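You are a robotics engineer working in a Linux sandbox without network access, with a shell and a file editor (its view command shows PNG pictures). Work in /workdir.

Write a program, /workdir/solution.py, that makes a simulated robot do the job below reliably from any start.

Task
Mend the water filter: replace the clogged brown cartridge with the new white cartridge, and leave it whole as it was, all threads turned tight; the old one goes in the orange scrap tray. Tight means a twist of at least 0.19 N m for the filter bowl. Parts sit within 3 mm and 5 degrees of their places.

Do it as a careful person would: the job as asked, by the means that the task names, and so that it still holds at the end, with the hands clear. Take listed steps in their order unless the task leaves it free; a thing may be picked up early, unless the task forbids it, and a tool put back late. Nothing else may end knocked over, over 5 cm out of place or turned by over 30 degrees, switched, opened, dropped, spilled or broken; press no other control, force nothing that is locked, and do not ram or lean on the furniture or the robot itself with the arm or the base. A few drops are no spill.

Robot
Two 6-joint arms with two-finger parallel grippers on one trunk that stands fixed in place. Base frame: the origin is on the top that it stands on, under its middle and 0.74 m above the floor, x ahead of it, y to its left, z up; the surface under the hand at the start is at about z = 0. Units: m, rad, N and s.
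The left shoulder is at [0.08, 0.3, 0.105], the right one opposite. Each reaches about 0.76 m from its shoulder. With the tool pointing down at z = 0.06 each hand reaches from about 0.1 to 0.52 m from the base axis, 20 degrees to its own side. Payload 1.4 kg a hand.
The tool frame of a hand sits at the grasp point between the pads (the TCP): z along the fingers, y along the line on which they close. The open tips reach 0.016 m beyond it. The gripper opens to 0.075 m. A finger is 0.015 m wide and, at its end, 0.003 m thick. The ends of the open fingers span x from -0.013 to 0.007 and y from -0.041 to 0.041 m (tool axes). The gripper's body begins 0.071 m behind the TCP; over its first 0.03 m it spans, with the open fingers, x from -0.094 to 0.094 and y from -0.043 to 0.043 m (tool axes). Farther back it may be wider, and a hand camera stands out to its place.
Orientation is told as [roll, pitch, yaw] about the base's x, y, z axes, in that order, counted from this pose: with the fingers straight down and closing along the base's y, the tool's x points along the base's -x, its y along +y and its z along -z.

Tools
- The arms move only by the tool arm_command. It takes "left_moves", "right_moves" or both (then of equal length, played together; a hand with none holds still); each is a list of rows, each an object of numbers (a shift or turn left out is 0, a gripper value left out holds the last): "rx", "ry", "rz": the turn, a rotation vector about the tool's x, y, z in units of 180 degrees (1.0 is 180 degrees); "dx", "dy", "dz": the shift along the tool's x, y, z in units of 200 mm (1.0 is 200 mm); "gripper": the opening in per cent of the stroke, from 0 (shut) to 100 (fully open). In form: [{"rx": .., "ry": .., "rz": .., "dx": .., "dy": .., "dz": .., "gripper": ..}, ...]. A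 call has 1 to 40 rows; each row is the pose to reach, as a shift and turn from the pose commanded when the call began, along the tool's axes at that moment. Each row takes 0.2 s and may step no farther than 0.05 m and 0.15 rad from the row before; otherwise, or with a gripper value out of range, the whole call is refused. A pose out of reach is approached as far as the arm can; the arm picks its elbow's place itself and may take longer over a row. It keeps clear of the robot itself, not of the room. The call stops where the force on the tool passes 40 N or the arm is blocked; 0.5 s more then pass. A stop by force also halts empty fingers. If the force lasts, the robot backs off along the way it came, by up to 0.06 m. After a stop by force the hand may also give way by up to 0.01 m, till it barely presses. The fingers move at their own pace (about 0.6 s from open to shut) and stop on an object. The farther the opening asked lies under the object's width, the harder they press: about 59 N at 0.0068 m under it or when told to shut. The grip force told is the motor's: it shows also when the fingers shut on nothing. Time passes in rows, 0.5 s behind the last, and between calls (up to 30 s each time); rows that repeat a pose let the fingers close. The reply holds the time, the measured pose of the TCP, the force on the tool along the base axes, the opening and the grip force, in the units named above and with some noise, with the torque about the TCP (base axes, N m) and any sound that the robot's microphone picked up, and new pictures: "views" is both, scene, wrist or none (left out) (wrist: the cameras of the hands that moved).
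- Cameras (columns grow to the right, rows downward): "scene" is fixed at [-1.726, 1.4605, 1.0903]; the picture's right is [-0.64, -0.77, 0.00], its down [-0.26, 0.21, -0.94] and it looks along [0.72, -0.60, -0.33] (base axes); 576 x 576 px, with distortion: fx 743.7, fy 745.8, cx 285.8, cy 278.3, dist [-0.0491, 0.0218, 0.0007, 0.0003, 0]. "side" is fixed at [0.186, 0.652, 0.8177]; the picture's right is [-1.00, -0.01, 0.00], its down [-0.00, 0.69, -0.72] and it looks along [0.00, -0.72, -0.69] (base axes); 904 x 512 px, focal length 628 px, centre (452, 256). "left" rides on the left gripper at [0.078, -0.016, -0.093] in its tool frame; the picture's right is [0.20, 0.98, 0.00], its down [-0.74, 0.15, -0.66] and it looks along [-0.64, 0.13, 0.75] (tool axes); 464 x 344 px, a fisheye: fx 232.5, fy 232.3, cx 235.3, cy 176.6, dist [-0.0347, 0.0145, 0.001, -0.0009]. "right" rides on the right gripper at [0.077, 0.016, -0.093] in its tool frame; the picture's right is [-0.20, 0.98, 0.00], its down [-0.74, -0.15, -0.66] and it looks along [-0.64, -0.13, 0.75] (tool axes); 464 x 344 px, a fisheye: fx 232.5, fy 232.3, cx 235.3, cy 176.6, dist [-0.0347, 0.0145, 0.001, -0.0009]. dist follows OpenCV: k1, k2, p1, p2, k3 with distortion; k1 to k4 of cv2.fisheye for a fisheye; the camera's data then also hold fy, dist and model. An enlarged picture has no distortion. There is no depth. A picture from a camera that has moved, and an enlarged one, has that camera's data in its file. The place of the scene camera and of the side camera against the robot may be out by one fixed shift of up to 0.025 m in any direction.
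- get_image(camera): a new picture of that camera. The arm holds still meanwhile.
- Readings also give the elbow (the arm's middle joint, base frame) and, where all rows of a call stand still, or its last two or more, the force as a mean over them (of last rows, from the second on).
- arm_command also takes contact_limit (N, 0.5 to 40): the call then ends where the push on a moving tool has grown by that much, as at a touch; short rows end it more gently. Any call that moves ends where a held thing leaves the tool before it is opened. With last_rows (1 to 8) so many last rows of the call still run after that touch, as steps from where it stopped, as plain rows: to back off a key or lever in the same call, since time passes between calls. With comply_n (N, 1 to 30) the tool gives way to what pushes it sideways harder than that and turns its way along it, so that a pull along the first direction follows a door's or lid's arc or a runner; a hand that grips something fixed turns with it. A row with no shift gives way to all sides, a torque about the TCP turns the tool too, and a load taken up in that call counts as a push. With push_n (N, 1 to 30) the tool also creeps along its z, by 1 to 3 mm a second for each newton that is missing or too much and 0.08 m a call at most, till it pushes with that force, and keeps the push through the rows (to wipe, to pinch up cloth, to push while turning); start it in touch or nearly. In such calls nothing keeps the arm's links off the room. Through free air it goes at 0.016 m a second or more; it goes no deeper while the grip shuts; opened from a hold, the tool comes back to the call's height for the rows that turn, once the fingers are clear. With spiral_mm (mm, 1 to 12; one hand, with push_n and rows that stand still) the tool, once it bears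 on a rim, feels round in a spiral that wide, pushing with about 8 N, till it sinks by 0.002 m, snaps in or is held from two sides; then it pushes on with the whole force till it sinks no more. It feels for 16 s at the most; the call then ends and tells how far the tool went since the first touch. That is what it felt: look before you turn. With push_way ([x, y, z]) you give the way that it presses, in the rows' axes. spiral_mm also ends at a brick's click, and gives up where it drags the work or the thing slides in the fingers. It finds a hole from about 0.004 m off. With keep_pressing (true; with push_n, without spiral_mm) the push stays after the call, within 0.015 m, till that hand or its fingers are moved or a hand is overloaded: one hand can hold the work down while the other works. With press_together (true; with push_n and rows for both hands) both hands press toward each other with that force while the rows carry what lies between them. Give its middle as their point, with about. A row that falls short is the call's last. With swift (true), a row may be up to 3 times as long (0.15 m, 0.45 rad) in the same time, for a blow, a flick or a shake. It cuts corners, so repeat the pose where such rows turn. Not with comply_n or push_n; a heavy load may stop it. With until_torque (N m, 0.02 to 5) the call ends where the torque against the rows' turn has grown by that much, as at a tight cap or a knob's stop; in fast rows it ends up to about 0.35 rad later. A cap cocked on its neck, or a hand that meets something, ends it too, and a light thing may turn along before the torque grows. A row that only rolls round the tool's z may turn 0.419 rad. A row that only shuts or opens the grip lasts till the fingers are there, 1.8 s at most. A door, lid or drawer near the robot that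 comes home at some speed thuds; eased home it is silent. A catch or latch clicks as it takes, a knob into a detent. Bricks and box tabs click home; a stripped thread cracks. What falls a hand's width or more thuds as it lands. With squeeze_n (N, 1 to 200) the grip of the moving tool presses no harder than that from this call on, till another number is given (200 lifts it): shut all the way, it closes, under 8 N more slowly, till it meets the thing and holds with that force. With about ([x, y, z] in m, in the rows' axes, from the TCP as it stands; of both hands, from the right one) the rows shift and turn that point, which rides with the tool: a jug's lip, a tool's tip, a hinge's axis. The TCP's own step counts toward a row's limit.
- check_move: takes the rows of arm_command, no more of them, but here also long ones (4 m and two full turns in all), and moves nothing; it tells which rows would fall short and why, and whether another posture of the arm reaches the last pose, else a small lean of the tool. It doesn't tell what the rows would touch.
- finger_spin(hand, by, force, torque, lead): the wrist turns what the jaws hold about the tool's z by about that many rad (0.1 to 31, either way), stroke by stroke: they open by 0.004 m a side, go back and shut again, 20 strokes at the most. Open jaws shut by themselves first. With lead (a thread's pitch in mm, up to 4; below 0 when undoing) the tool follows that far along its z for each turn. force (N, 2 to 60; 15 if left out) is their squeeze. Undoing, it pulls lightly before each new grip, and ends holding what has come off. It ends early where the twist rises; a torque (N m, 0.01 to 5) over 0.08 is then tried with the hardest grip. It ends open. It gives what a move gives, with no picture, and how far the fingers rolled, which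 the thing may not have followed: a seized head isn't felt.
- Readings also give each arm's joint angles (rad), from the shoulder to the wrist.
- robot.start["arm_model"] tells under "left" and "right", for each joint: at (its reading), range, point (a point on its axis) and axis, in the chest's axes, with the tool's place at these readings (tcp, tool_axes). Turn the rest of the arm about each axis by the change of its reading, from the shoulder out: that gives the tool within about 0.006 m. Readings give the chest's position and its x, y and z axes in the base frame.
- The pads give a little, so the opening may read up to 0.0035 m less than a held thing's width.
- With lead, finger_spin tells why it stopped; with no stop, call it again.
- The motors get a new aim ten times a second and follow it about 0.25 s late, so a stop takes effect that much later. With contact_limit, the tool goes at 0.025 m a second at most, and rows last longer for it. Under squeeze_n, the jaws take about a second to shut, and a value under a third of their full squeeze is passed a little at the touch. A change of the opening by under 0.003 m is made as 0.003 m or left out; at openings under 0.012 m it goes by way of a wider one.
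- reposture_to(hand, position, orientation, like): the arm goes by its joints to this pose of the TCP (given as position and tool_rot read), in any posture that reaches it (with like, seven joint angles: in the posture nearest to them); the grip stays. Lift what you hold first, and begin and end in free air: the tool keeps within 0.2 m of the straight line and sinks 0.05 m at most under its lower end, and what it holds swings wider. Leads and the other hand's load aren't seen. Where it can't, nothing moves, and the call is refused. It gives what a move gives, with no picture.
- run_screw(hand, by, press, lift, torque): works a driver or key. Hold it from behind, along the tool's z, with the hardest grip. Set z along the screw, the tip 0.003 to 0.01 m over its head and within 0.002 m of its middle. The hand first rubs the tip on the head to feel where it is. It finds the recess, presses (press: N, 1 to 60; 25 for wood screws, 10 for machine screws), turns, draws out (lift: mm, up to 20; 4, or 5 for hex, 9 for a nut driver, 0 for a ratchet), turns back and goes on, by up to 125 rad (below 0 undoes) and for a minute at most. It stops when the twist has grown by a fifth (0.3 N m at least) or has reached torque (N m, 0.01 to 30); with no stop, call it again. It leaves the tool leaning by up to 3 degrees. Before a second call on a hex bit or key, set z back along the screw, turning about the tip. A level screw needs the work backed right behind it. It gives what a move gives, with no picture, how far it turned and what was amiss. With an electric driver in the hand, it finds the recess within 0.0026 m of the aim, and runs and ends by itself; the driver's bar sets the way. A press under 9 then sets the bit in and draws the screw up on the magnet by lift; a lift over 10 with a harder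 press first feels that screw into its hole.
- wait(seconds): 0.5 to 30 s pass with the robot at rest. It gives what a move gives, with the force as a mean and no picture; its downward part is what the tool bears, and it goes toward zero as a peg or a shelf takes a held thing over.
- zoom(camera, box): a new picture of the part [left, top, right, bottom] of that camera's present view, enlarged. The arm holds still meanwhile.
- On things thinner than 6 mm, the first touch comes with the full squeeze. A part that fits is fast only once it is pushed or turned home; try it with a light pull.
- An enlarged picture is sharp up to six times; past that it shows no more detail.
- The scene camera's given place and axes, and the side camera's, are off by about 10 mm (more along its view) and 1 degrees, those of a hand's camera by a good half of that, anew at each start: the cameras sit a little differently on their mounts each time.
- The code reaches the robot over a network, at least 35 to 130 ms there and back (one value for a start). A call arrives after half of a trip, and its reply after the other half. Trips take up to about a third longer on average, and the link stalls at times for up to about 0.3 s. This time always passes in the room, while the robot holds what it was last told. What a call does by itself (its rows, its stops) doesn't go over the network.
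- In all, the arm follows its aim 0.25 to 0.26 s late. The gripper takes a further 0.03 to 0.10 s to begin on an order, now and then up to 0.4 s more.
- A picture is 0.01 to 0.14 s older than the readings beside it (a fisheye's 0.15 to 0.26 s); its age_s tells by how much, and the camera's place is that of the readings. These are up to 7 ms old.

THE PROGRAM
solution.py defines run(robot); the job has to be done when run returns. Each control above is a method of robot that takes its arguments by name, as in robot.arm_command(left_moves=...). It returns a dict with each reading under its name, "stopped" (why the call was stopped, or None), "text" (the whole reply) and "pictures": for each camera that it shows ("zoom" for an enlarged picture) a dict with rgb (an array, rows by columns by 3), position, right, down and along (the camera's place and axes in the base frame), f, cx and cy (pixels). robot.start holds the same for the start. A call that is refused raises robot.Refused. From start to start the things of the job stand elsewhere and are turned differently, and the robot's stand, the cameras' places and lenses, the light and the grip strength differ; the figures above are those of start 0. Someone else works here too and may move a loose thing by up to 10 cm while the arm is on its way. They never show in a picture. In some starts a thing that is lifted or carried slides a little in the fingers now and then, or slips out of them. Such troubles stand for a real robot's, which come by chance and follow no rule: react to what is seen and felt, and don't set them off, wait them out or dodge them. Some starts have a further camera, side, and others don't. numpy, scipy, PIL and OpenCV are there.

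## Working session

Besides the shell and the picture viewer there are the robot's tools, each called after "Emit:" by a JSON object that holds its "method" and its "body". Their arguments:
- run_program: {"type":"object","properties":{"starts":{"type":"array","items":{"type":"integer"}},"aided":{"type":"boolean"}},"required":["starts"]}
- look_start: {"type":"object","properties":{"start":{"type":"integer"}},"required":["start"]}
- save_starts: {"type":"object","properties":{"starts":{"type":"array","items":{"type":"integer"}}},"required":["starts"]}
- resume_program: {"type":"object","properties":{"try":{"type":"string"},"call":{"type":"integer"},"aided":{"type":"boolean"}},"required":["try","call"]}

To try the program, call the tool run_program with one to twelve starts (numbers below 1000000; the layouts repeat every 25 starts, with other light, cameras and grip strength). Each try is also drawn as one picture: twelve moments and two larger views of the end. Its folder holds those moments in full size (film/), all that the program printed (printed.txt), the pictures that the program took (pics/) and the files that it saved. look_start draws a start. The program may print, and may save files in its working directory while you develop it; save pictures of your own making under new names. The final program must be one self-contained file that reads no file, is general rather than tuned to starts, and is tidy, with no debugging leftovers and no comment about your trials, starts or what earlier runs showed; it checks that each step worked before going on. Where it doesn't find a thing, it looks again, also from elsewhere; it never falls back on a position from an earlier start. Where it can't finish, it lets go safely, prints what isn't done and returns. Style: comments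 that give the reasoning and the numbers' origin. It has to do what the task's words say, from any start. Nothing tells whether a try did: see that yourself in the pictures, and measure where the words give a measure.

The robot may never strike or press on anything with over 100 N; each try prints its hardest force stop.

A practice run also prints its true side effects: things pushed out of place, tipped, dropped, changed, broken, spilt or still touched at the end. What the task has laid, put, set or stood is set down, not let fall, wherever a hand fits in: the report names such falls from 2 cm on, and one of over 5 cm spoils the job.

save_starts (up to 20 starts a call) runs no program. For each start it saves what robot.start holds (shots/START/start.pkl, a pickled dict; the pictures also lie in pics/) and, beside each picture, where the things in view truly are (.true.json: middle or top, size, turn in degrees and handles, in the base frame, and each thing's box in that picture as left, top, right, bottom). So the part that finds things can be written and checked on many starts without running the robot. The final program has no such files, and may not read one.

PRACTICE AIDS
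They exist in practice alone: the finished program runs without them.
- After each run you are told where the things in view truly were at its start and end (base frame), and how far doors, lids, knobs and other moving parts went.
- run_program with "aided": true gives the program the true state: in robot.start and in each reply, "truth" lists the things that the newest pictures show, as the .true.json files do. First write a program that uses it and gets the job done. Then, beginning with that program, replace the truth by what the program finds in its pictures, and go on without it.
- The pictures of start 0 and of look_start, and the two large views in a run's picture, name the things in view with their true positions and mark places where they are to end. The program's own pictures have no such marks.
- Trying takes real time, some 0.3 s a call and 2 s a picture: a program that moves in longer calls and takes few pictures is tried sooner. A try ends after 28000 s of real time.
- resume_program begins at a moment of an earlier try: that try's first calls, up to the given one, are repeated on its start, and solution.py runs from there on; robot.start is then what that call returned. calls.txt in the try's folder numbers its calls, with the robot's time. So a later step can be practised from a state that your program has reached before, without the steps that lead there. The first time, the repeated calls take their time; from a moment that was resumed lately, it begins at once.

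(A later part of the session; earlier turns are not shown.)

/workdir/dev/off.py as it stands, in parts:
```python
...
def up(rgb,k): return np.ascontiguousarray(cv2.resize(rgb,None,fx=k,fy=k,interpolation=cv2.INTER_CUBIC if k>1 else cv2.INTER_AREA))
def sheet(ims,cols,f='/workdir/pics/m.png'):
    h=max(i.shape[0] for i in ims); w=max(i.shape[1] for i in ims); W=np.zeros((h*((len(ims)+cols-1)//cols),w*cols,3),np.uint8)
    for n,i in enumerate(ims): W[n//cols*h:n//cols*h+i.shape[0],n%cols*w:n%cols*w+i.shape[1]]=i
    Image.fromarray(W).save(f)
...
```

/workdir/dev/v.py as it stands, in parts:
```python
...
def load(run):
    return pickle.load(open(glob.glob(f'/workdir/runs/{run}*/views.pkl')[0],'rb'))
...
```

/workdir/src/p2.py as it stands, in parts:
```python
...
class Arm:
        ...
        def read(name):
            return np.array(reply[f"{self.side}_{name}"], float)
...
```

```bash
cd /workdir && cat src/p3.py src/p4.py
```

```text
# ------------------------------------------------------------------ shapes

class Shape:
    """The outline of a thing about its own z axis.

    Drums (radius, bottom, top) hide what is behind them. Rings (radius, z), the two
    flanks of walls (radius, bottom, top) and straight lines (from, to) show as edges.
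    """

    def __init__(self, drums=(), rings=(), walls=(), lines=()):
        self.drums, self.rings, self.walls, self.lines = map(list, (drums, rings, walls, lines))

    def __add__(self, other):
        return Shape(self.drums + other.drums, self.rings + other.rings,
                     self.walls + other.walls, self.lines + other.lines)

    def raised(self, by):
        return Shape([(r, a + by, b + by) for r, a, b in self.drums], [(r, z + by) for r, z in self.rings],
                     [(r, a + by, b + by) for r, a, b in self.walls],
                     [(a + by * UP, b + by * UP) for a, b in self.lines])

    def edges(self, eye, step):
        """Points about step apart on the edges that show from eye, and the edges' directions there."""
        points, tangents, lines = [], [], list(self.lines)
        for radius, z in self.rings:
            ring = circle(radius, z, int(2 * np.pi * radius / step) + 6)
            points.append(ring)
            tangents.append(np.cross(UP, ring) / radius)
        for radius, bottom, top in self.walls:
            flank = np.arccos(min(radius / norm(eye[:2]), 1))
            for side in radius * heading(bearing(eye) + np.array([flank, -flank])):
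                lines.append((side + bottom * UP, side + top * UP))
        for a, b in lines:
            n = int(norm(b - a) / step) + 1
            points.append(a + np.outer((np.arange(n) + 0.5) / n, b - a))
            tangents.append(np.tile((b - a) / norm(b - a), (n, 1)))
        points, tangents = np.vstack(points), np.vstack(tangents)
        shown = ~self.hides(points, eye)
        return points[shown], tangents[shown]

    def hides(self, points, eye):
        way, hidden = eye - points + 1e-9, np.zeros(len(points), bool)
        a, b, c = ((u[:, :2] * v[:, :2]).sum(1) for u, v in ((way, way), (points, way), (points, points)))
        for radius, bottom, top in self.drums:  # shrunk a little, so as not to hide its own edges
            root = np.sqrt(np.maximum(b * b - a * (c - (radius - 2e-4)**2), 0))
            caps = np.sort([(bottom + 1e-4 - points[:, 2]) / way[:, 2], (top - 1e-4 - points[:, 2]) / way[:, 2]], 0)
            hidden |= np.minimum((root - b) / a, caps[1]).clip(None, 1) > np.maximum((-root - b) / a, caps[0]).clip(0)
        return hidden


def drum(radius, bottom, top):
    return Shape([(radius, bottom, top)], [(radius, bottom), (radius, top)], [(radius, bottom, top)])


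def polygon(corners, closed=True):
    corners = np.array(corners, float)
    return Shape(lines=list(zip(corners, np.roll(corners, -1, 0)))[:None if closed else -1])


def rectangle(half_x, half_y, z):
    return np.array([[half_x, half_y, z], [-half_x, half_y, z], [-half_x, -half_y, z], [half_x, -half_y, z]])


# The right hand at full opening (x, y, z in mm, tool axes; the left is its mirror image), measured
# from its camera's pictures: the finger edges that always show, and the corners of a finger and the palm.
FINGER_EDGES = np.array([
    [(5, 37.7, 16), (-3, 37.3, 14.5)], [(5, -38.3, 15.6), (-3, -37.6, 14.3)],
    [(-5.1, 36.9, 13), (-44.9, 39, -36.1)], [(-5, -37.2, 13), (-45.1, -38.1, -36)],
    [(5.9, 40.3, 15), (8.2, 43.9, -11.9)], [(6.2, -40.7, 15), (8, -43.5, -12)],
    [(7.5, 45, -14), (-4.9, 68, -41.5)], [(7.3, -44.9, -14), (-3, -69.7, -40.7)]]) / 1000
FINGER_CORNERS = np.array([(7, 36.5, 17), (-4, 36.5, 16), (7, 42, 17), (-57, 37.5, -48), (15, 37.5, -66),
                           (-4, 71, -41), (-12, 74, -50), (8, 62, -70), (-60, 58, -70)]) / 1000
PALM_CORNERS = np.array(list(itertools.product((-96, 8), (-62, 62), (-68, -110)))) / 1000


# ------------------------------------------------------------------- views

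Sight = namedtuple("Sight", "pose match length")  # match: the share of the edges, that long in all, that fit


class View:
    """A hand camera's picture, placed by the arm's readings and the camera's measured mount."""

    def __init__(self, arm, picture):
        self.arm, self.rgb = arm, picture["rgb"]
        self.tool = compose(camera_pose(picture), inverse(arm.given_camera))
        self.eye, self.axes = compose(self.tool, arm.camera)
        self.focal = np.array([picture["f"], picture.get("fy", picture["f"])])
        self.centre, self.lens = np.array([picture["cx"], picture["cy"]]), np.r_[1, picture["dist"][:4]]
        finger = FINGER_CORNERS - [0, (FULL_OPENING - arm.gap) / 2, 0]
        self.hand = [ConvexHull(corners).equations for corners in (finger, finger * [1, -1, 1], PALM_CORNERS)]
        self.screens = []  # (shape, pose) of whatever else stands in the way
        # Logarithms make edges and colours the same in light and shade. Colour edges count double.
        logs = np.log(self.rgb.astype(np.float32) + 25)
        self.soft = cv2.GaussianBlur(2 * logs - logs.mean(2, keepdims=True), (0, 0), 0.8)

    def project(self, X):
        local = (X - self.eye) @ self.axes
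        off = norm(local[..., :2], axis=-1) + 1e-12
        angle = np.arctan2(off, local[..., 2])
        bent = angle * np.polyval(self.lens[::-1], np.minimum(angle**2, 2.5))
        return local[..., :2] * (bent / off)[..., None] * self.focal + self.centre

    def shows(self, X):
        """Which points are inside the picture, whose corners past 1.09 rad are black, and not hidden."""
        pixels = self.project(X)
        shown = ((pixels > 4) & (pixels < np.array(self.rgb.shape[1::-1]) - 5)).all(-1)
        shown &= norm((pixels - self.centre) / self.focal, axis=-1) < 1.07
        eye, local = ((Y - self.tool[0]) @ self.tool[1] for Y in (self.eye, X))
        for faces in self.hand:
            rate = (local - eye) @ faces[:, :3].T
            crossing = -(faces[:, :3] @ eye + faces[:, 3]) / (rate + 1e-12)
            shown &= np.where(rate < 0, crossing, 0).max(-1) > np.where(rate < 0, 1, crossing).min(-1).clip(None, 1)
        for shape, (p, R) in self.screens:
            shown &= ~shape.hides((X - p) @ R, (self.eye - p) @ R)
        return shown

    def outline(self, shape, pose, pivot, step):
        """The shape's edges in the picture: pixels, normals, weights, and how they answer to its motion."""
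        p, R = pose
        points, tangents = shape.edges((self.eye - p) @ R, step)
        X = p + points @ R.T
        shown = self.shows(X)
        X, tangents = X[shown], tangents[shown] @ R.T
        pixels = self.project(X)
        slopes = np.stack([(self.project(X + 1e-4 * axis) - pixels) / 1e-4 for axis in LEVEL], 2)
        along = np.einsum("nij,nj->ni", slopes, tangents)
        normals = along[:, ::-1] * [1, -1] / norm(along, axis=1)[:, None]
        across = np.einsum("ni,nij->nj", normals, slopes)
        weights = norm(along, axis=1) / norm(across, axis=1)  # an edge seen end-on counts for little
        return pixels, normals, weights, np.hstack([across, np.cross(X - p - R @ pivot, across)])

    def contrast(self, pixels, normals, reach):
        """Edge strength across each point, out to reach pixels either way."""
        lines = pixels[:, None] + np.arange(-reach - 1, reach + 2)[:, None] * normals[:, None]
        total = 0
        for aside in (-2.5, -0.8, 0.8, 2.5):  # averaging along the edge mutes grain and speckle
            at = (lines + aside * (normals[:, ::-1] * [1, -1])[:, None]).astype(np.float32)
            total = total + cv2.remap(self.soft, at, None, cv2.INTER_LINEAR, borderMode=cv2.BORDER_REPLICATE)
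        return norm(total[:, 2:] - total[:, :-2], axis=2) / 8

    def fit(self, shape, pose, spread, pivot=np.zeros(3), step=0.003):
        """Lays the shape on the picture's edges.

        The columns of spread are the likely errors of pose: a shift of pivot and a turn about it.
        """
        rng, moved, size = np.random.default_rng(0), np.zeros(spread.shape[1]), spread.shape[1]
        for stage, scale in enumerate((1, 0.3, 0, 0, 0, 0)):
            pixels, normals, weights, slopes = self.outline(shape, pose, pivot, step if scale else step / 2)
            if len(pixels) < 15:
                return Sight(pose, 0.0, 0.0)
            slopes, each = slopes @ spread, np.arange(len(pixels))
            if scale:  # a random search over the whole spread, on edges that are blurred less and less
                scatter = scale * np.sqrt((slopes**2).sum(1).mean())
                reach = int(3.2 * scatter) + 5
                edges = self.contrast(pixels, normals, reach)
                edges /= edges + 0.05
                trials = rng.normal(size=(4000, size)) * scale
                for turn in range(7):
                    blur = max(1, scatter / 6 * 0.6**turn)
                    ridge = cv2.GaussianBlur(edges, (0, 1), blur) - cv2.GaussianBlur(edges, (0, 1), 3 * blur + 2)
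                    ridge = np.pad(ridge / (ridge.std() + 1e-9), ((0, 0), (1, 1)))
                    at = np.rint(trials @ slopes.T).astype(int).clip(-reach - 1, reach + 1) + reach + 1
                    score = ridge[each, at] @ weights / weights.sum() - 0.015 * ((trials + moved)**2).sum(1)
                    best = trials[np.argsort(-score)[:40]]
                    jitter = rng.normal(size=(1000, size)) * rng.uniform(0.08, 0.4, (1000, 1)) * scale * 0.65**turn
                    trials = np.vstack([best, np.repeat(best, 25, 0) + jitter])
                change = best[0]
            else:  # then least squares on the nearest edge, with strays weighted down
                reach = max(3, 7 - stage)
                edges, steps = self.contrast(pixels, normals, reach), np.arange(-reach, reach + 1)
                k = np.argmax(edges * np.exp(-0.5 * (steps / reach)**2), 1).clip(1, 2 * reach - 1)
                before, peak, after = (edges[each, k + d] for d in (-1, 0, 1))
                found = (peak >= np.maximum(before, after)) * weights * peak**2 / (peak**2 + 0.03**2)
                offsets = steps[k] + (0.5 * (before - after) / np.minimum(before - 2 * peak + after, -1e-6)).clip(-1, 1)
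                change = np.zeros(size)
                for _ in range(5):
                    weighted = slopes.T * found / (1 + (offsets - slopes @ change)**2)**2 / 4
                    change = np.linalg.solve(weighted @ slopes + np.eye(size), weighted @ offsets - moved)
            moved, motion = moved + change, spread @ change
            R = rot(motion[3:]) @ pose[1]
            pose = pose[0] + motion[:3] + (pose[1] - R) @ pivot, R
        match = found @ (abs(offsets - slopes @ change) < 1.2) / weights.sum()
        return Sight(pose, float(match), float(weights.sum() * step / 2))


def likely(shift, turn, axes=LEVEL):
    """A spread for View.fit from standard errors along and about the given axes."""
    return np.kron(np.eye(2), axes) * np.r_[np.broadcast_to(shift, 3), np.broadcast_to(turn, 3)]


def measure_mount(arm, picture):
    """The camera sits about 5 mm and 0.6 degrees off its given place; its own fingers show which way."""
    view = View(arm, picture)
    view.hand = []
    fingers = Shape(lines=FINGER_EDGES * arm.mirror)
    seen = view.fit(fingers, view.tool, likely(0.005, 0.01), arm.camera[0], 0.002)
    if seen.match > 0.75:
        arm.camera = compose(inverse(seen.pose), (view.eye, view.axes))


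# ------------------------------------------------------------------ things
# Sizes are measured from pictures. A thing's z starts at its underside.
# Each thing has a shape for View.fit, a pattern of (colour, points, weight) for scan,
# and a body for the arms to keep clear of.

Part = namedtuple("Part", "name radius height colour")
BASE = Part("base", 0.04, 0.042, "blue")
BROWN = Part("brown cartridge", 0.026, 0.025, "orange")
WHITE = Part("white cartridge", 0.026, 0.025, "white")
LOWER_MESH = Part("lower mesh", 0.0275, 0.01, "grey")
RESIN = Part("resin cartridge", 0.026, 0.025, "orange")
UPPER_MESH = Part("upper mesh", 0.0275, 0.01, "grey")
CARBON = Part("carbon cartridge", 0.026, 0.025, "grey")
STRAINER = Part("strainer", 0.0275, 0.0105, "green")
BOWL = Part("bowl", 0.034, 0.1455, "blue")
UPPER_PARTS = [RESIN, UPPER_MESH, CARBON, STRAINER]
CLOGGED = [BASE, BROWN, LOWER_MESH, *UPPER_PARTS, BOWL]
MENDED = [BASE, WHITE, LOWER_MESH, *UPPER_PARTS, BOWL]

SPIGOT = 0.007  # its height; it is 0.016 wide, with a 0.002 chamfer
BOWL_SEAT = 0.0345  # the tight bowl's rim over the table
BOWL_CAP = 0.1275  # the cap's top over the rim; the eight-sided knob stands on it
KNOB = 0.034  # across its flats
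PITCH, THREAD = 0.002, 0.006  # the thread's pitch and length


def outline_of(part):
    if part is BASE:
        neck = Shape([(0.03, 0.032, 0.04)], [(0.038, 0.034)])
        return polygon(rectangle(0.084, 0.0525, 0.006)) + drum(0.04, 0.006, 0.032) + neck
    if part is BOWL:  # clear between its blue collar and cap
        return Shape([(0.034, 0, 0.012), (0.034, 0.1225, BOWL_CAP - 0.002), (0.017, BOWL_CAP, part.height)],
                     [(0.034, 0.012), (0.034, 0.1225), (0.032, BOWL_CAP)], [(0.034, 0.012, 0.1225)])
    return drum(part.radius, 0, part.height)


def border(half_x, half_y, z):
    corners = rectangle(half_x, half_y, z)
    return np.linspace(corners, np.roll(corners, -1, 0), 4, endpoint=False).reshape(-1, 3)


class Pile:
    """Parts that stand on one another: on the base, on the table or in a hand."""
    step = 0.003
    loose = THREAD  # how far a bowl on the base still has to be screwed down

    def __init__(self, parts, pose=None):
        self.parts, self.pose = list(parts), pose

    name = property(lambda self: "filter" if BASE in self.parts else self.parts[0].name)
    least_match = property(lambda self: 0.4 if BASE in self.parts else 0.5)  # the base's edges are blue on blue
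    turns = property(lambda self: np.arange(0, 180 if BASE in self.parts else 1, 15) * DEG)
    reach = property(lambda self: 0.085 if BASE in self.parts else max(part.radius for part in self.parts))
    top = property(lambda self: self.level(self.parts[-1]) + self.parts[-1].height)
    pivot = property(lambda self: self.top / 2 * UP)

    def level(self, part):
        if part is BOWL:
            return BOWL_SEAT + self.loose if BASE in self.parts else 0.0
        return sum(below.height for below in self.parts[:self.parts.index(part)])

    def shape(self):
        shape = sum((outline_of(part).raised(self.level(part)) for part in self.parts), Shape())
        if BOWL not in self.parts:
            return shape + Shape([(0.008, 0, 0.006)], [(0.004, SPIGOT)], [(0.008, 0, 0.005)]).raised(self.top)
        if BASE not in self.parts:
            return shape + Shape(rings=[(0.034, 0)], walls=[(0.034, 0, 0.012)])
        inside = Shape([(0.0275, BASE.height, 0.147)])  # seen through the bowl, its edges are too faint
        return outline_of(BASE) + outline_of(BOWL).raised(self.level(BOWL)) + inside

    def screen(self):
        """What the pile hides when it is held."""
        return Shape([(self.reach, 0, BOWL_CAP if BOWL in self.parts else self.top)])

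    def pattern(self):
        lid = self.parts[-1]
        top = circle(0.024, self.top - 0.02) if lid is BOWL else circle(0.017, self.top)
        if BASE in self.parts:
            return [(lid.colour, top, 0.4), ("blue", circle(0.032, 0.03), 0.2),
                    ("wood", border(0.07, 0.04, 0.006), -0.2), ("wood", border(0.1, 0.068, 0), 0.2)]
        return [(lid.colour, top, 0.6), ("wood", circle(self.reach + 0.017, min(self.top / 2, 0.012), 16), 0.4)]

    def body(self):
        centre = self.pose[0]
        pieces = [post(centre, 0.034, self.top - 0.018), post(centre, 0.018, self.top)] if BOWL in self.parts else [
            post(centre, 0.028, self.top), post(centre, 0.008, self.top + SPIGOT)]
        if BASE in self.parts:  # with its two pipe stubs and its plate
            pieces += [post(centre, 0.04, 0.034), block(self.pose, 0.067, 0.012, 0.032),
                       block(self.pose, 0.084, 0.0525, 0.008)]
        return lambda X: np.minimum.reduce([piece(X) for piece in pieces])

    def balls(self):
        """The pile as an arm's load."""
        levels = np.linspace(0.005, self.top - 0.003, int(self.top / 0.035) + 2)
        centres = np.vstack([circle(self.reach - 0.006, z, 8) for z in levels])
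        return np.c_[self.pose[0] + centres @ self.pose[1].T, np.full(len(centres), 0.009)]


class Tray:
    name, pose, step, least_match = "scrap tray", None, 0.003, 0.7
    turns, reach, floor, top = np.arange(0, 180, 10) * DEG, 0.08, 0.004, 0.028
    pivot = top * UP

    def shape(self):
        return polygon(rectangle(0.065, 0.055, self.top))

    def pattern(self):
        inside = np.vstack([border(0.056, 0.046, self.top), circle(0.025, self.top, 6)])
        return [("orange", inside, 0.6), ("orange", border(0.076, 0.066, self.top), -0.4)]

    def body(self):
        return block(self.pose, 0.065, 0.055, self.top)


class Leaflet:
    """The instructions, a leaning board that is only in the way."""
    name, pose, step, least_match = "leaflet", None, 0.008, 0.75
    turns, pivot, reach = np.arange(0, 360, 8) * DEG, 0.1 * UP, 0.09
    corners = np.array([[-0.21, 0.028, 0.265], [-0.21, -0.097, 0], [0.21, -0.097, 0], [0.21, 0.028, 0.265]])

    def shape(self):
        return polygon(self.corners, closed=False)  # its top edge is lost against the wall

    def pattern(self):
        sides = np.linspace(self.corners[1:3], self.corners[::3], 9)[1:8:2] * [0.9, 1, 1]
        face = np.linspace(sides[:, 0], sides[:, 1], 9).reshape(-1, 3).round(4)
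        around = np.vstack([np.linspace([-0.2, -0.115, 0], [0.2, -0.115, 0], 9), rectangle(0.235, 0.015, 0) - [0, 0.085, 0]])
        return [("print", face, 0.6), ("wood", around, 0.4)]

    def body(self):
        """A wedge, grown by 0.015 since it is only seen from afar."""
        front = np.array([0, -0.265, 0.125]) / 0.293
        back = np.array([0, 0.265, 0.069]) / 0.274
        faces = [(front, 0.088), (back, 0.094), ((1, 0, 0), 0.21), ((-1, 0, 0), 0.21), (UP, 0.265), ((0, -1, 0), 0.097)]
        return convex(self.pose, [(normal, offset + 0.015) for normal, offset in faces])
```

```bash
cd /workdir && cat src/p5.py src/p6.py src/dev0.py; cat dev/v.py dev/l.sh; python3 dev/v.py 023_start4 655 657 659 661
```

```text
# ------------------------------------------------------------------ search

CELL = 0.007
GRID = np.stack(np.meshgrid(np.arange(-0.35, 0.85, CELL), np.arange(-0.9, 0.9, CELL), [0.0], indexing="ij"), -1)[:, :, 0]


def ramp(x, no, yes):
    return np.clip(2 * (x - no) / (yes - no) - 1, -1, 1)


def tints(view):
    """Brightness, blueness and redness. Shade and grain move bare wood along the first two only."""
    red, green, blue = np.log(cv2.GaussianBlur(view.rgb, (0, 0), 1).astype(np.float32) + 10).transpose(2, 0, 1)
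    return green, blue - red, red + blue / 2 - 1.5 * green


def learn_table(arm, views):
    """Each camera has its own cast, so colours count from that of the table between the arms' feet."""
    patch = GRID[(abs(GRID[..., 0] - 0.13) < 0.1) & (abs(GRID[..., 1]) < 0.25)]
    samples = []
    for view in views:
        column, row = np.rint(view.project(patch[view.shows(patch)])).astype(int).T
        samples.append(np.stack(tints(view), -1)[row, column])
    arm.table_tint = np.median(np.vstack(samples), 0)


def colours(view):
    """How well each pixel fits each colour, from -1 to 1. The limits lie midway between measured values."""
    light, blueness, redness = tints(view)
    blueness, redness = blueness - view.arm.table_tint[1], redness - view.arm.table_tint[2]
    neutral = np.minimum(ramp(blueness, 0.15, 0.35), ramp(blueness, 0.85, 0.65))
    pale = np.minimum(neutral, ramp(light, 4.5, 5.0))
    ink = cv2.blur(cv2.morphologyEx(light, cv2.MORPH_BLACKHAT, np.ones((13, 13))).clip(0, 0.5), (17, 17))
    return {"wood": np.minimum.reduce([ramp(blueness, 0.35, 0.15), ramp(redness, 0.14, 0.06), ramp(light, 3.8, 4.3)]),
            "grey": neutral, "white": pale, "blue": ramp(blueness, 0.5, 0.9), "green": ramp(redness, -0.15, -0.35),
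            "orange": ramp(redness, 0.04, 0.14),
            "print": np.minimum(ramp(ink, 0.02, 0.07), cv2.blur(cv2.dilate(pale, np.ones((9, 9))), (9, 9)))}


def scan(view, pattern, turns):
    """How well a pattern of (colour, points, weight) fits the view at each turn and each cell of the table."""
    fits, layers = colours(view), {}
    score = np.zeros((len(turns),) + GRID.shape[:2], np.float32)
    for colour, points, weight in pattern:
        for z in np.unique(points[:, 2]):
            if z not in layers:
                layers[z] = view.project(GRID + z * UP).astype(np.float32), view.shows(GRID.reshape(-1, 3) + z * UP)
            layer = cv2.remap(fits[colour], layers[z][0], None, cv2.INTER_LINEAR) * layers[z][1].reshape(GRID.shape[:2])
            for k, turn in enumerate(turns):
                for shift in np.rint(points[points[:, 2] == z] @ yawed(turn).T / CELL).astype(int):
                    score[k] += np.roll(layer, -shift[:2], (0, 1)) * (weight / len(points))
    return score


def bare_table(views):
    """Places with bare wood for 0.06 all round, where the nearer views count for more."""
    wood = [scan(view, [("wood", np.zeros((1, 3)), 1)], np.zeros(1))[0] for view in views]
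    weights = [view.shows(GRID.reshape(-1, 3)).reshape(GRID.shape[:2]) / norm(GRID - view.eye, axis=-1)**4 for view in views]
    bare = cv2.blur(np.sum(np.multiply(wood, weights), 0) / (np.sum(weights, 0) + 1e-6), (3, 3)) > 0.3
    wide = CELL * cv2.distanceTransform(bare.astype(np.uint8), cv2.DIST_L2, 5) > 0.06
    return GRID[::4, ::4][wide[::4, ::4]]


def peaks(score, turns, count):
    score = score.copy()
    for _ in range(count):
        k, i, j = np.unravel_index(score.argmax(), score.shape)
        yield float(score[k, i, j]), (GRID[i, j], yawed(turns[k]))
        score[:, max(i - 4, 0):i + 5, max(j - 4, 0):j + 5] = -1


def levelled(view, pose):
    """Where a thing stands, given that it is upright: its seeming lean is the camera's own."""
    level = rot(swing(pose[1][:, 2], UP))
    return (view.eye + level @ (pose[0] - view.eye)) * [1, 1, 0], level @ pose[1]


def search(view, thing, within=None):
    """Sights of a thing anywhere on the table, or within that far of its last place, each with a weight."""
    score = scan(view, thing.pattern(), thing.turns)
    if within:
        score[:, norm(GRID - thing.pose[0], axis=-1) > within] = -1
    found, shape = [], thing.shape()
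    for colour_fit, pose in peaks(score, thing.turns, 2):
        if colour_fit < 0.35:
            break
        # The colours fix the thing's place in the picture. A camera that leans or sits
        # otherwise than it is read moves it along the line of sight.
        ray = pose[0] + thing.pivot - view.eye
        slide = ray / min(ray[2], -0.2 * norm(ray))
        spread = np.hstack([0.04 * np.vstack([np.outer(slide, np.cross(LEVEL, ray)[:, 2]), LEVEL]),
                            0.007 * np.r_[slide, 0, 0, 0][:, None],
                            likely([2.2 * thing.step, 2.2 * thing.step, 0.002], [0.005, 0.005, 0.06])])
        sight = view.fit(shape, pose, spread, thing.pivot, thing.step)
        if sight.match > thing.least_match:
            found.append((colour_fit * sight.match**2 * sight.length / norm(ray), sight))
    return sorted(found, key=lambda pair: -pair[0])[:1]


def place_in(views, thing, within=None):
    """The place on which most of the views agree, or None. Single views are up to 0.04 out."""
    found = [(weight, levelled(view, sight.pose)) for view in views for weight, sight in search(view, thing, within)]
    if not found:
        return None
    weights, places = np.array([w for w, _ in found]), np.array([pose[0] for _, pose in found])
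    yaws = np.array([bearing(pose[1][:, 0]) for _, pose in found])
    near = cdist(places, places) < 0.07
    weights = weights * near[np.argmax(near @ weights)]
    fold = 1 if thing.turns[-1] > np.pi else 2  # most things look the same after half a turn
    return weights @ places / weights.sum(), yawed(np.angle(weights @ np.exp(1j * fold * yaws)) / fold)


# ---------------------------------------------------------------- planning

# A hold: how high over the underside of what is lifted the fingers pinch it, and how far they tilt.
Hold = namedtuple("Hold", "height tilt")
PINCH = np.array([0.0015, 0, 0.01])  # the point between the pads that goes on a part's axis, 0.007 from the tips
AMPLE, ENOUGH = 0.035, 0.01  # clearances
# The soft wrist bears a hard pull or push only if that goes through its pitch axis,
# which lies 0.24 behind the tips and 0.044 aside.
STRAIGHT = 10 * DEG
FROM_BELOW = Hold(0.021, STRAIGHT)  # the hold on the brown cartridge, counted from its spigot's tip
UPSIDE_DOWN = (BROWN.height + SPIGOT) * UP, np.diag([1.0, -1.0, -1.0])
HANDS = "the two hands"  # where the brown cartridge and its mesh go to be parted


def grasp(hold, yaw):
    """The tool's pose from the middle of the underside of what it holds."""
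    R = leaning(yaw, hold.tilt)
    return hold.height * UP - R @ PINCH, R


def holds(parts):
    """Ways to take these parts, the best first. A tilt lets the camera see under them."""
    if parts[0] is BOWL:  # as low as it goes with the cap and the knob 0.011 from the palm
        return [Hold(height, tilt * DEG) for height, tilt in ((0.075, 30), (0.07, 37), (0.065, 45), (0.058, 52), (0.047, 60))]
    if parts[-1] is LOWER_MESH:  # with the tips off the cartridge, which has to come off or go on
        height, tilts = Pile(parts).level(LOWER_MESH) + 0.008, (10, 25, 36)
    elif len(parts) > 1:  # the pads bear on the wider mesh over the lowest cartridge
        height, tilts = Pile(parts).level(RESIN if RESIN in parts else parts[0]) + 0.016, (30, 15, 42, 0)
    else:
        height, tilts = 0.012, (25, 10, 0, 36)
    return [Hold(height, tilt * DEG) for tilt in tilts]


def stand_off(parts, hold):
    """How far the hand draws back until its tips are 0.025 over the parts or beside them."""
    return min(0.06 / max(np.sin(hold.tilt), 0.01), (Pile(parts).top - hold.height + 0.039) / np.cos(hold.tilt))


def lift_of(parts, pile):
    """How far parts rise to come clear of a pile: the bowl has to pass the strainer's spigot at 0.155."""
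    return 0.14 if parts[0] is BOWL and BASE in getattr(pile, "parts", ()) else 0.045


def openings(arm, target, bottom, hold, back, lift):
    """The yaws round a place, 9 degrees apart, and how clear the hand is at each as it comes, lifts and goes."""
    turns = np.arange(-126, 127, 9) * DEG
    p, R = grasp(hold, arm.azimuth(bottom) + turns)
    places = bottom + np.stack([p, backed((p, R), back / 2)[0], backed((p, R), back)[0], p + lift / 2 * UP, p + lift * UP])
    clear = arm.clearance(places, np.broadcast_to(R, places.shape + (3,)), target, FULL_OPENING).min(0)
    return arm.azimuth(bottom) + turns, np.minimum(clear, AMPLE) - 0.002 * abs(turns)


def access(arm, target, bottom, parts, hold):
    """The clearance and the yaw with which an arm can best take or leave parts whose underside is at bottom."""
    yaws, clear = openings(arm, target, bottom, hold, stand_off(parts, hold), lift_of(parts, target))
    return clear.max(), yaws[clear.argmax()]


def seat_on(target, parts):
    """Where the underside of parts comes to lie on a pile or in the tray."""
    height = target.floor if isinstance(target, Tray) else Pile(target.parts + parts).level(parts[0])
    return target.pose[0] + height * UP


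def ratchet(arms, pile):
    """The arm, hold and yaws for the widest clear strokes on the knob, in whole flats of 45 degrees."""
    choices = []
    for arm, tilt in itertools.product(arms, (36, 42, 30, 48)):
        hold = Hold(BOWL_CAP + 0.0105, tilt * DEG)
        yaws, clear = openings(arm, pile, pile.pose[0] + (BOWL_SEAT + 0.003) * UP, hold, 0.045, 0.015)
        for flats in (1, 2, 3):
            for first in range(len(yaws) - 5 * flats):
                least = clear[first:first + 5 * flats + 1].min()
                choices.append((least + 0.012 * flats * (least > 2 * ENOUGH), arm, hold, yaws[first], flats * 45 * DEG))
    score, *choice = max(choices, key=lambda c: c[0])
    if score < ENOUGH:
        raise Trouble("neither hand can turn the knob")
    return choice


def meeting(arm):
    """The place and the yaw at which an arm best holds its load level for the other to pull at it."""
    grid = np.array(list(itertools.product(np.arange(0.12, 0.3, 0.04), (0, -0.05, 0.05), (0.25, 0.3, 0.35), (0, -20, 20))))
    yaws = bearing(arm.other.foot - arm.foot) + grid[:, 3] * DEG
    clear = AMPLE * 2
    for hand, yaw in ((arm, yaws), (arm.other, yaws + np.pi)):
        for back in (0.02, 0.07, 0.12):
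            pose = grid[:, :3] - back * heading(yaw), leaning(yaw, 90 * DEG + STRAIGHT)
            clear = np.minimum(clear, hand.clearance(*pose, HANDS, FULL_OPENING))
    k = np.argmax(clear - 0.02 * norm(grid[:, :3] - [0.18, 0, 0.28], axis=1) - 1e-4 * abs(grid[:, 3]))
    return grid[k, :3], yaws[k]


# DEV ONLY
import pickle, time, os, traceback, glob
np.set_printoptions(precision=1, suppress=True, linewidth=250)
PARTS={p.name:p for p in CLOGGED+[WHITE]}
class D: n=0; t=0; views=[]; out=None; truth=None; depth=0
def say(*a):
    D.out=D.out or open('dev.txt','w'); print('%4d %6.1f'%(D.n,D.t),' '*D.depth,*a,file=D.out,flush=True)
def mm(v): return '['+' '.join('%.1f'%(x*1000) for x in v)+']'
def dg(v): return '['+' '.join('%.1f'%(x/DEG) for x in v)+']'
def tstr(T,keys=None):
    return ' '.join('%s(%d %d %d t%d%s)'%(t['name'].replace('clogged ','').replace('filter ','').replace('orange scrap ','')[:4],*np.round(np.array(t['centre'])*1000),t['tilt'],' y%d'%t['yaw'] if 'bowl' in t['name'] else '') for t in sorted([t for t in T if 'centre' in t and 'leaflet' not in t['name']],key=lambda t:t['centre'][2]))
class Proxy:
    def __init__(s,r): s.r=r; s.start=r.start; s.Refused=r.Refused
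    def __getattr__(s,name):
        def f(**kw):
            D.n+=1; r=getattr(s.r,name)(**kw); D.t=r.get('t',D.t); D.last=r
            if 'truth' in r: D.truth=r['truth']
            if name=='check_move' and 'every row is in reach' not in r['text']: say('CHECK',r['text'][:300].replace('\n',' '))
            if name=='arm_command':
                extra=[l for l in r['text'].split('\n') if not any(l.startswith(k) for k in('t:','left_','right_','chest','left joints allow','right joints allow','stops so far'))]
                if extra or r['stopped']: say('NOTE',r['stopped'],extra)
            return r
        return f
_play=play
def play(moves, gripper=None, **options):
    r=_play(moves,gripper,**options)
    for a in moves: say('.',a.side[0],'n%d'%len(moves[a]),'' if gripper is None else 'g%d'%gripper,*options.values(),'p',mm(a.pose[0]),'aim-p',mm(a.aim[0]-a.pose[0]),dg(rotvec(a.aim[1]@a.pose[1].T)),'F',a.force,'T',mm(a.torque),'gap %.1f'%(a.gap*1000))
    return r
_fit=View.fit
def fit(s,shape,pose,spread,*a,**k):
    r=_fit(s,shape,pose,spread,*a,**k)
    if hasattr(s,'rec'):
        s.rec['fits'].append((vars(shape),pose,r.pose,r.match,r.length,[(vars(x),p) for x,p in s.screens],spread,a,k))
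        if not D.quiet: say('fit %.2f L%.2f'%(r.match,r.length),'at',mm(r.pose[0]),'moved',mm(r.pose[0]-pose[0]),'lean',dg(r.pose[1][:2,2]),'<-',traceback.extract_stack()[-2].name)
    return r
View.fit=fit; D.quiet=False
_look=Job.look
def look(s,arm,at=None):
    v=_look(s,arm,at); pic=dict(D.last['pictures'][arm.side])
    v.rec=dict(n=D.n,side=arm.side,pic=pic,gap=arm.gap,camera=arm.camera,given=arm.given_camera,tint=arm.table_tint,fits=[],truth=D.last.get('truth')); D.views.append(v.rec)
    if D.last.get('truth') and not D.quiet: say('LOOK',arm.side[0],tstr(D.last['truth']))
    return v
Job.look=look
def desc(x):
    if isinstance(x,Arm): return x.side
    if isinstance(x,(Pile,Tray)): return x.name
    if isinstance(x,Hold): return 'h%.3f/t%d'%(x.height,round(x.tilt/DEG))
    if isinstance(x,list): return '+'.join(p.name[:3] for p in x)
    if isinstance(x,float): return '%.4f'%x
    if isinstance(x,Part): return x.name
    return ''
def traced(name):
    g=getattr(Job,name)
    def f(s,*a):
        say('>',name,*[desc(x) for x in a]); D.depth+=1; q=D.quiet; D.quiet=q or name in('survey','seek')
        try: r=g(s,*a)
        except Trouble as e: say('! TROUBLE',e); raise
        finally: D.depth-=1; D.quiet=q
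        if name in('parting','lower','lifts'): say('<',name,desc(r) or r)
        return r
    setattr(Job,name,f)
for _n in 'survey seek take set_aside scrap stack pull_apart unscrew tighten recover parting lower lifts press withdraw close_in centre'.split(): traced(_n)
def pstate(p): return p and dict(vars(p),parts=[x.name for x in p.parts])
def pload(d):
    if not d: return None
    p=Pile([]); vars(p).update(d); p.parts=[PARTS[n] for n in d['parts']]; return p
SKIP=('robot','room','arms','filter','tray','leaflet','piles','other','held','hold')
_step=Job.step
def step(s):
    st=dict(n=D.n,start=s.robot.start,piles=[pstate(p) for p in s.piles],tray=s.tray.pose,leaflet=s.leaflet.pose,job={k:v for k,v in vars(s).items() if k not in SKIP},
            arms=[(pstate(a.held),a.hold and tuple(a.hold),{k:v for k,v in vars(a).items() if k not in SKIP}) for a in s.arms])
    pickle.dump(st,open('state_%d.pkl'%D.n,'wb')); say('STEP',[desc(p.parts) for p in s.piles],[a.held and desc(a.held.parts) for a in s.arms])
    if STOP_AT and STOP_AT(s): raise SystemExit
    return _step(s)
Job.step=step; STOP_AT=None
_run=run
def run(robot):
    r=Proxy(robot); t0=time.time()
    if robot.start.get('t',0)>1:
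        st=pickle.load(open(open('/workdir/resume.txt').read().strip(),'rb')); D.n=st['n']; r.start=st['start']
        def survey(s):
            s.piles=[pload(p) for p in st['piles']]; s.filter=s.piles[0]; s.tray.pose=st['tray']; s.leaflet.pose=st['leaflet']; vars(s).update(st['job'])
            for a,(h,hold,v) in zip(s.arms,st['arms']): vars(a).update(v); a.held=pload(h); a.hold=hold and Hold(*hold)
            for th in (s.tray,s.leaflet,*s.piles): s.place(th,th.pose)
        Job.survey=survey
    try: _run(r)
    except SystemExit: pass
    except Exception: say(traceback.format_exc()); print(traceback.format_exc()[-600:])
    finally: pickle.dump(D.views,open('views.pkl','wb')); say('END real %.0f cpu %.0f'%(time.time()-t0,time.process_time()))
# v.py run n1 n2 ... : overlays of the fits in these pictures
exec(open('/workdir/dev/off.py').read()); use('p1','p2','p3','p4','p5')
def load(run):
    return pickle.load(open(glob.glob(f'/workdir/runs/{run}*/views.pkl')[0],'rb'))
class FA: pass
def mkview(r):
    a=FA(); a.gap=r['gap']; a.camera=r['camera']; a.given_camera=r['given']; a.table_tint=r['tint']; return View(a,r['pic'])
if __name__=='__main__':
    R={r['n']:r for r in load(sys.argv[1])}; ims=[]; k=float(__import__('os').environ.get('K',1.4))
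    for n in sys.argv[2:]:
        n,_,w=n.partition(':'); r=R[min(R,key=lambda m:abs(m-int(n)))]; v=mkview(r); im=up(v.rgb,k); F=r['fits']
        if w: F=[F[int(i)] for i in w.split(',') if i!='x']
        for i,f in enumerate(F):
            v.screens=[(Shape(**s),p) for s,p in f[5]]; dots(im,v.outline(Shape(**f[0]),f[2],np.zeros(3),.003)[0],k,[(255,255,0),(255,0,255),(0,255,255),(255,0,0)][i%4],10)
        cv2.putText(im,'%d %s'%(r['n'],' '.join('%.2f'%f[3] for f in F)),(5,20),0,.6,(0,255,0),2); ims.append(im)
    sheet(ims,3 if len(ims)>4 else 2)
#!/bin/sh
# l.sh run from to
awk -v a=$2 -v b=$3 '$1>=a && $1<=b' /workdir/runs/$1*/dev.txt | grep -v 'NOTE None \["[a-z]* joints allow[^"]*"\]$' | sed 's/  */ /g' | cut -c1-${4:-200}
```

View /workdir/pics/m.png

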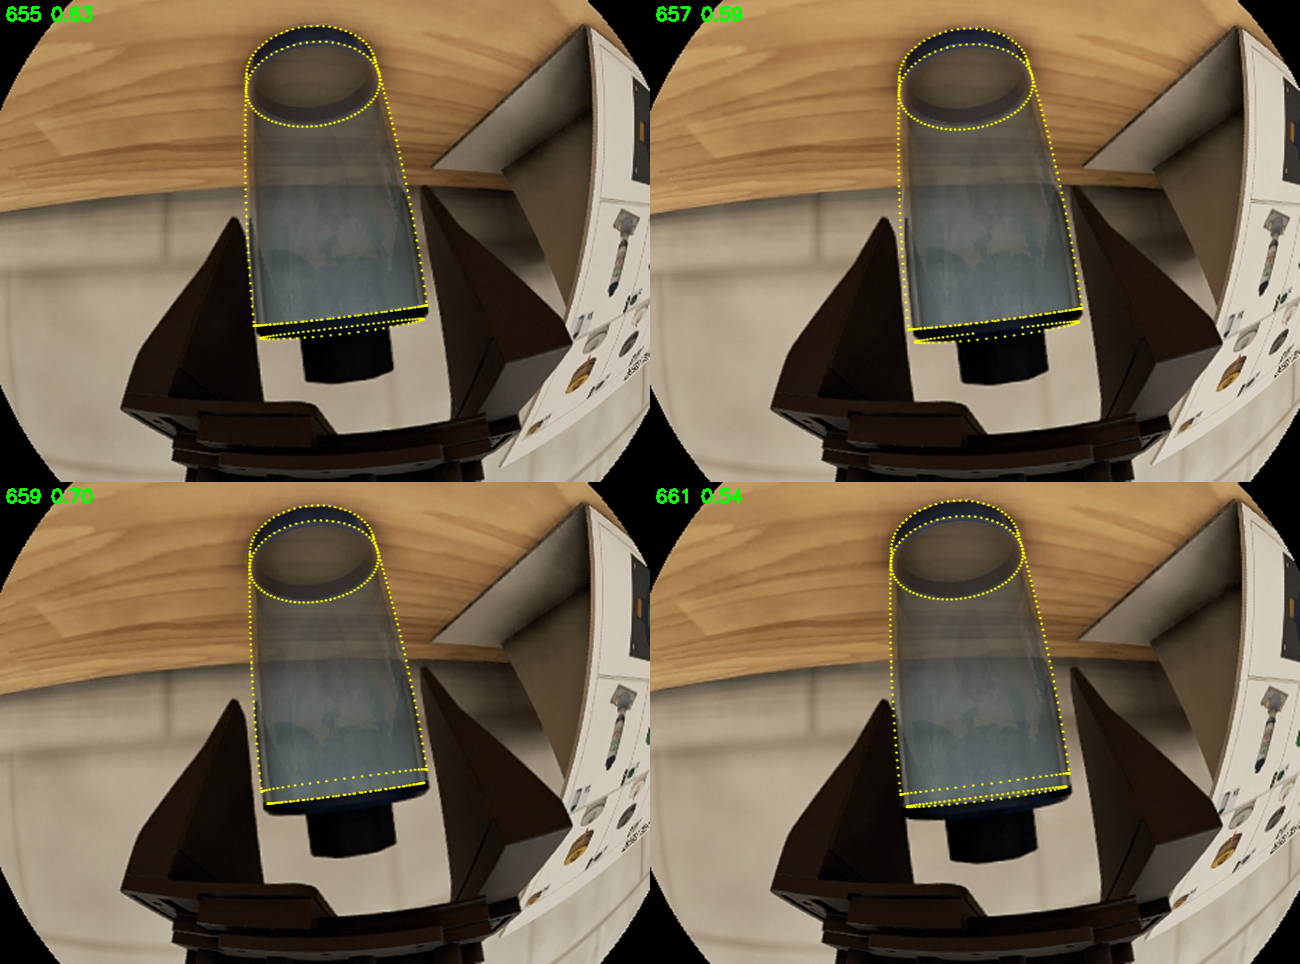

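```bash
cd /workdir && cat dev/off.py | head -60; cat > dev/z.py <<'E'
# z.py run n k x0 y0 x1 y1 : brightened crop
exec(open('/workdir/dev/v.py').read().split("if __name__")[0])
R={r['n']:r for r in load(sys.argv[1])}; k=float(sys.argv[3]); x0,y0,x1,y1=map(int,sys.argv[4:8]); ims=[]
for n in sys.argv[2].split(','):
    r=R[min(R,key=lambda m:abs(m-int(n)))]; im=r['pic']['rgb'][y0:y1,x0:x1]; im=(255*(im/255.)**0.6).astype(np.uint8); ims.append(up(im,k))
sheet(ims,len(ims))
E
python3 dev/z.py 023_start4 655,659 3.4 150 5 330 290
```

```text
import sys,json,glob,pickle,time
def use(*fs):
    for f in fs: exec(compile(open(f'/workdir/src/{f}.py').read(),f,'exec'),globals())
def truth(s):
    T={}
    for f in glob.glob(f'/workdir/shots/{s%25}/pics/*.true.json'):
        for t in json.load(open(f))['things']:
            if 'centre' in t: T[t['name']]=(np.array(t['centre'][:2]+[0.]),np.radians(t['yaw']))
    return dict(filter=T['filter bowl'],white=T['white cartridge'],tray=T['orange scrap tray'],leaflet=T['filter leaflet'])
class Fake:
    def __init__(s,n): s.start=pickle.load(open(f'/workdir/shots/{n}/start.pkl','rb'))
from PIL import Image
def up(rgb,k): return np.ascontiguousarray(cv2.resize(rgb,None,fx=k,fy=k,interpolation=cv2.INTER_CUBIC if k>1 else cv2.INTER_AREA))
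def sheet(ims,cols,f='/workdir/pics/m.png'):
    h=max(i.shape[0] for i in ims); w=max(i.shape[1] for i in ims); W=np.zeros((h*((len(ims)+cols-1)//cols),w*cols,3),np.uint8)
    for n,i in enumerate(ims): W[n//cols*h:n//cols*h+i.shape[0],n%cols*w:n%cols*w+i.shape[1]]=i
    Image.fromarray(W).save(f)
import numpy as np
np.set_printoptions(precision=4,suppress=True,linewidth=200)
class Mock(Fake):
    """perfect kinematics, blank pictures"""
    class Refused(Exception): pass
    def __init__(s,n):
        super().__init__(n); s.t=0; s.calls=0; s.fr=1; s.Q={}; s.R={}
        s.P={k:(np.array(s.start[k+'_position'],float),Rotation.from_euler('xyz',s.start[k+'_tool_rot']).as_matrix()@DOWN) for k in('left','right')}; s.G={k:.075 for k in s.P}
    def reply(s):
        r=dict(stopped=None,text='',t=s.t,pictures={})
        for k,(p,R) in {**s.P,**s.R}.items(): r.update({k+'_position':p,k+'_tool_rot':Rotation.from_matrix(R@DOWN).as_euler('xyz'),k+'_ft_force':[0,0,0],k+'_torque':[0,0,0],k+'_finger_gap':s.G[k]})
        return r
    def arm_command(s,**kw):
        s.calls+=1; n=0
        for k in s.P:
            rows=kw.get(k+'_moves')
            if not rows: continue
            assert len(rows)<=40; a=last=s.P[k]; n=len(rows)
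            for r in rows:
                P=compose(a,(np.array([r.get(x,0) for x in('dx','dy','dz')])*.2,rot(np.array([r.get(x,0) for x in('rx','ry','rz')])*np.pi)))
                assert norm(P[0]-last[0])<=.05 and norm(rotvec(P[1]@last[1].T))<=.15,('step',norm(P[0]-last[0]),norm(rotvec(P[1]@last[1].T))); last=P
                if 'gripper' in r: s.G[k]=r['gripper']*.00075
                if s.fr:
                    foot=np.array(s.start['arm_model'][k]['point'][0])*[1,1,0]; qa=solve_arm(foot,*P)[0]; f=s.fr*np.array([.2,.24,.2,.75,.68,.75])*DEG
                    s.Q[k]=np.clip(s.Q.get(k,qa),qa-f,qa+f); s.R[k]=tool_at(foot,s.Q[k])
            s.P[k]=last
        s.t+=.2*n+.7
        return s.reply()
    def check_move(s,**kw): return dict(text='every row is in reach')
    def get_image(s,camera): return dict(pictures={camera:s.start['pictures'][camera]},text='')
    def wait(s,seconds): return s.reply()
def mkarms(s):
    m=Mock(s); room=fixtures(); arms=[Arm(m,h,room) for h in ('left','right')]; arms[0].other,arms[1].other=arms[::-1]; return m,room,arms
def dots(im,uv,k=1,col=(255,255,0),r=12):
    for u in uv: cv2.circle(im,tuple(np.round(((u+0.5)*k-0.5)*16).astype(int)),r,col,-1,cv2.LINE_AA,4)
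    return im
def overlay(v,shape,pose,im=None,k=1,col=(255,255,0),step=.003):
    im=up(v.rgb,k) if im is None else im
    return dots(im,v.outline(shape,pose,np.zeros(3),step)[0],k,col)
def maskim(v):
    g=np.stack(np.meshgrid(np.linspace(-1.1,1.1,400),np.linspace(-.8,.8,300)),-1).reshape(-1,2); t=norm(g,axis=1)[:,None]
    X=v.eye+np.c_[g/t*np.sin(t),np.cos(t)]@v.axes.T; sh=v.shows(X); im=v.rgb.copy(); uv=np.rint(v.project(X[~sh])).astype(int)
    ok=(uv>=0).all(1)&(uv<[464,344]).all(1); uv=uv[ok][::3]; im[uv[:,1],uv[:,0]]=(0,255,255); return im
```

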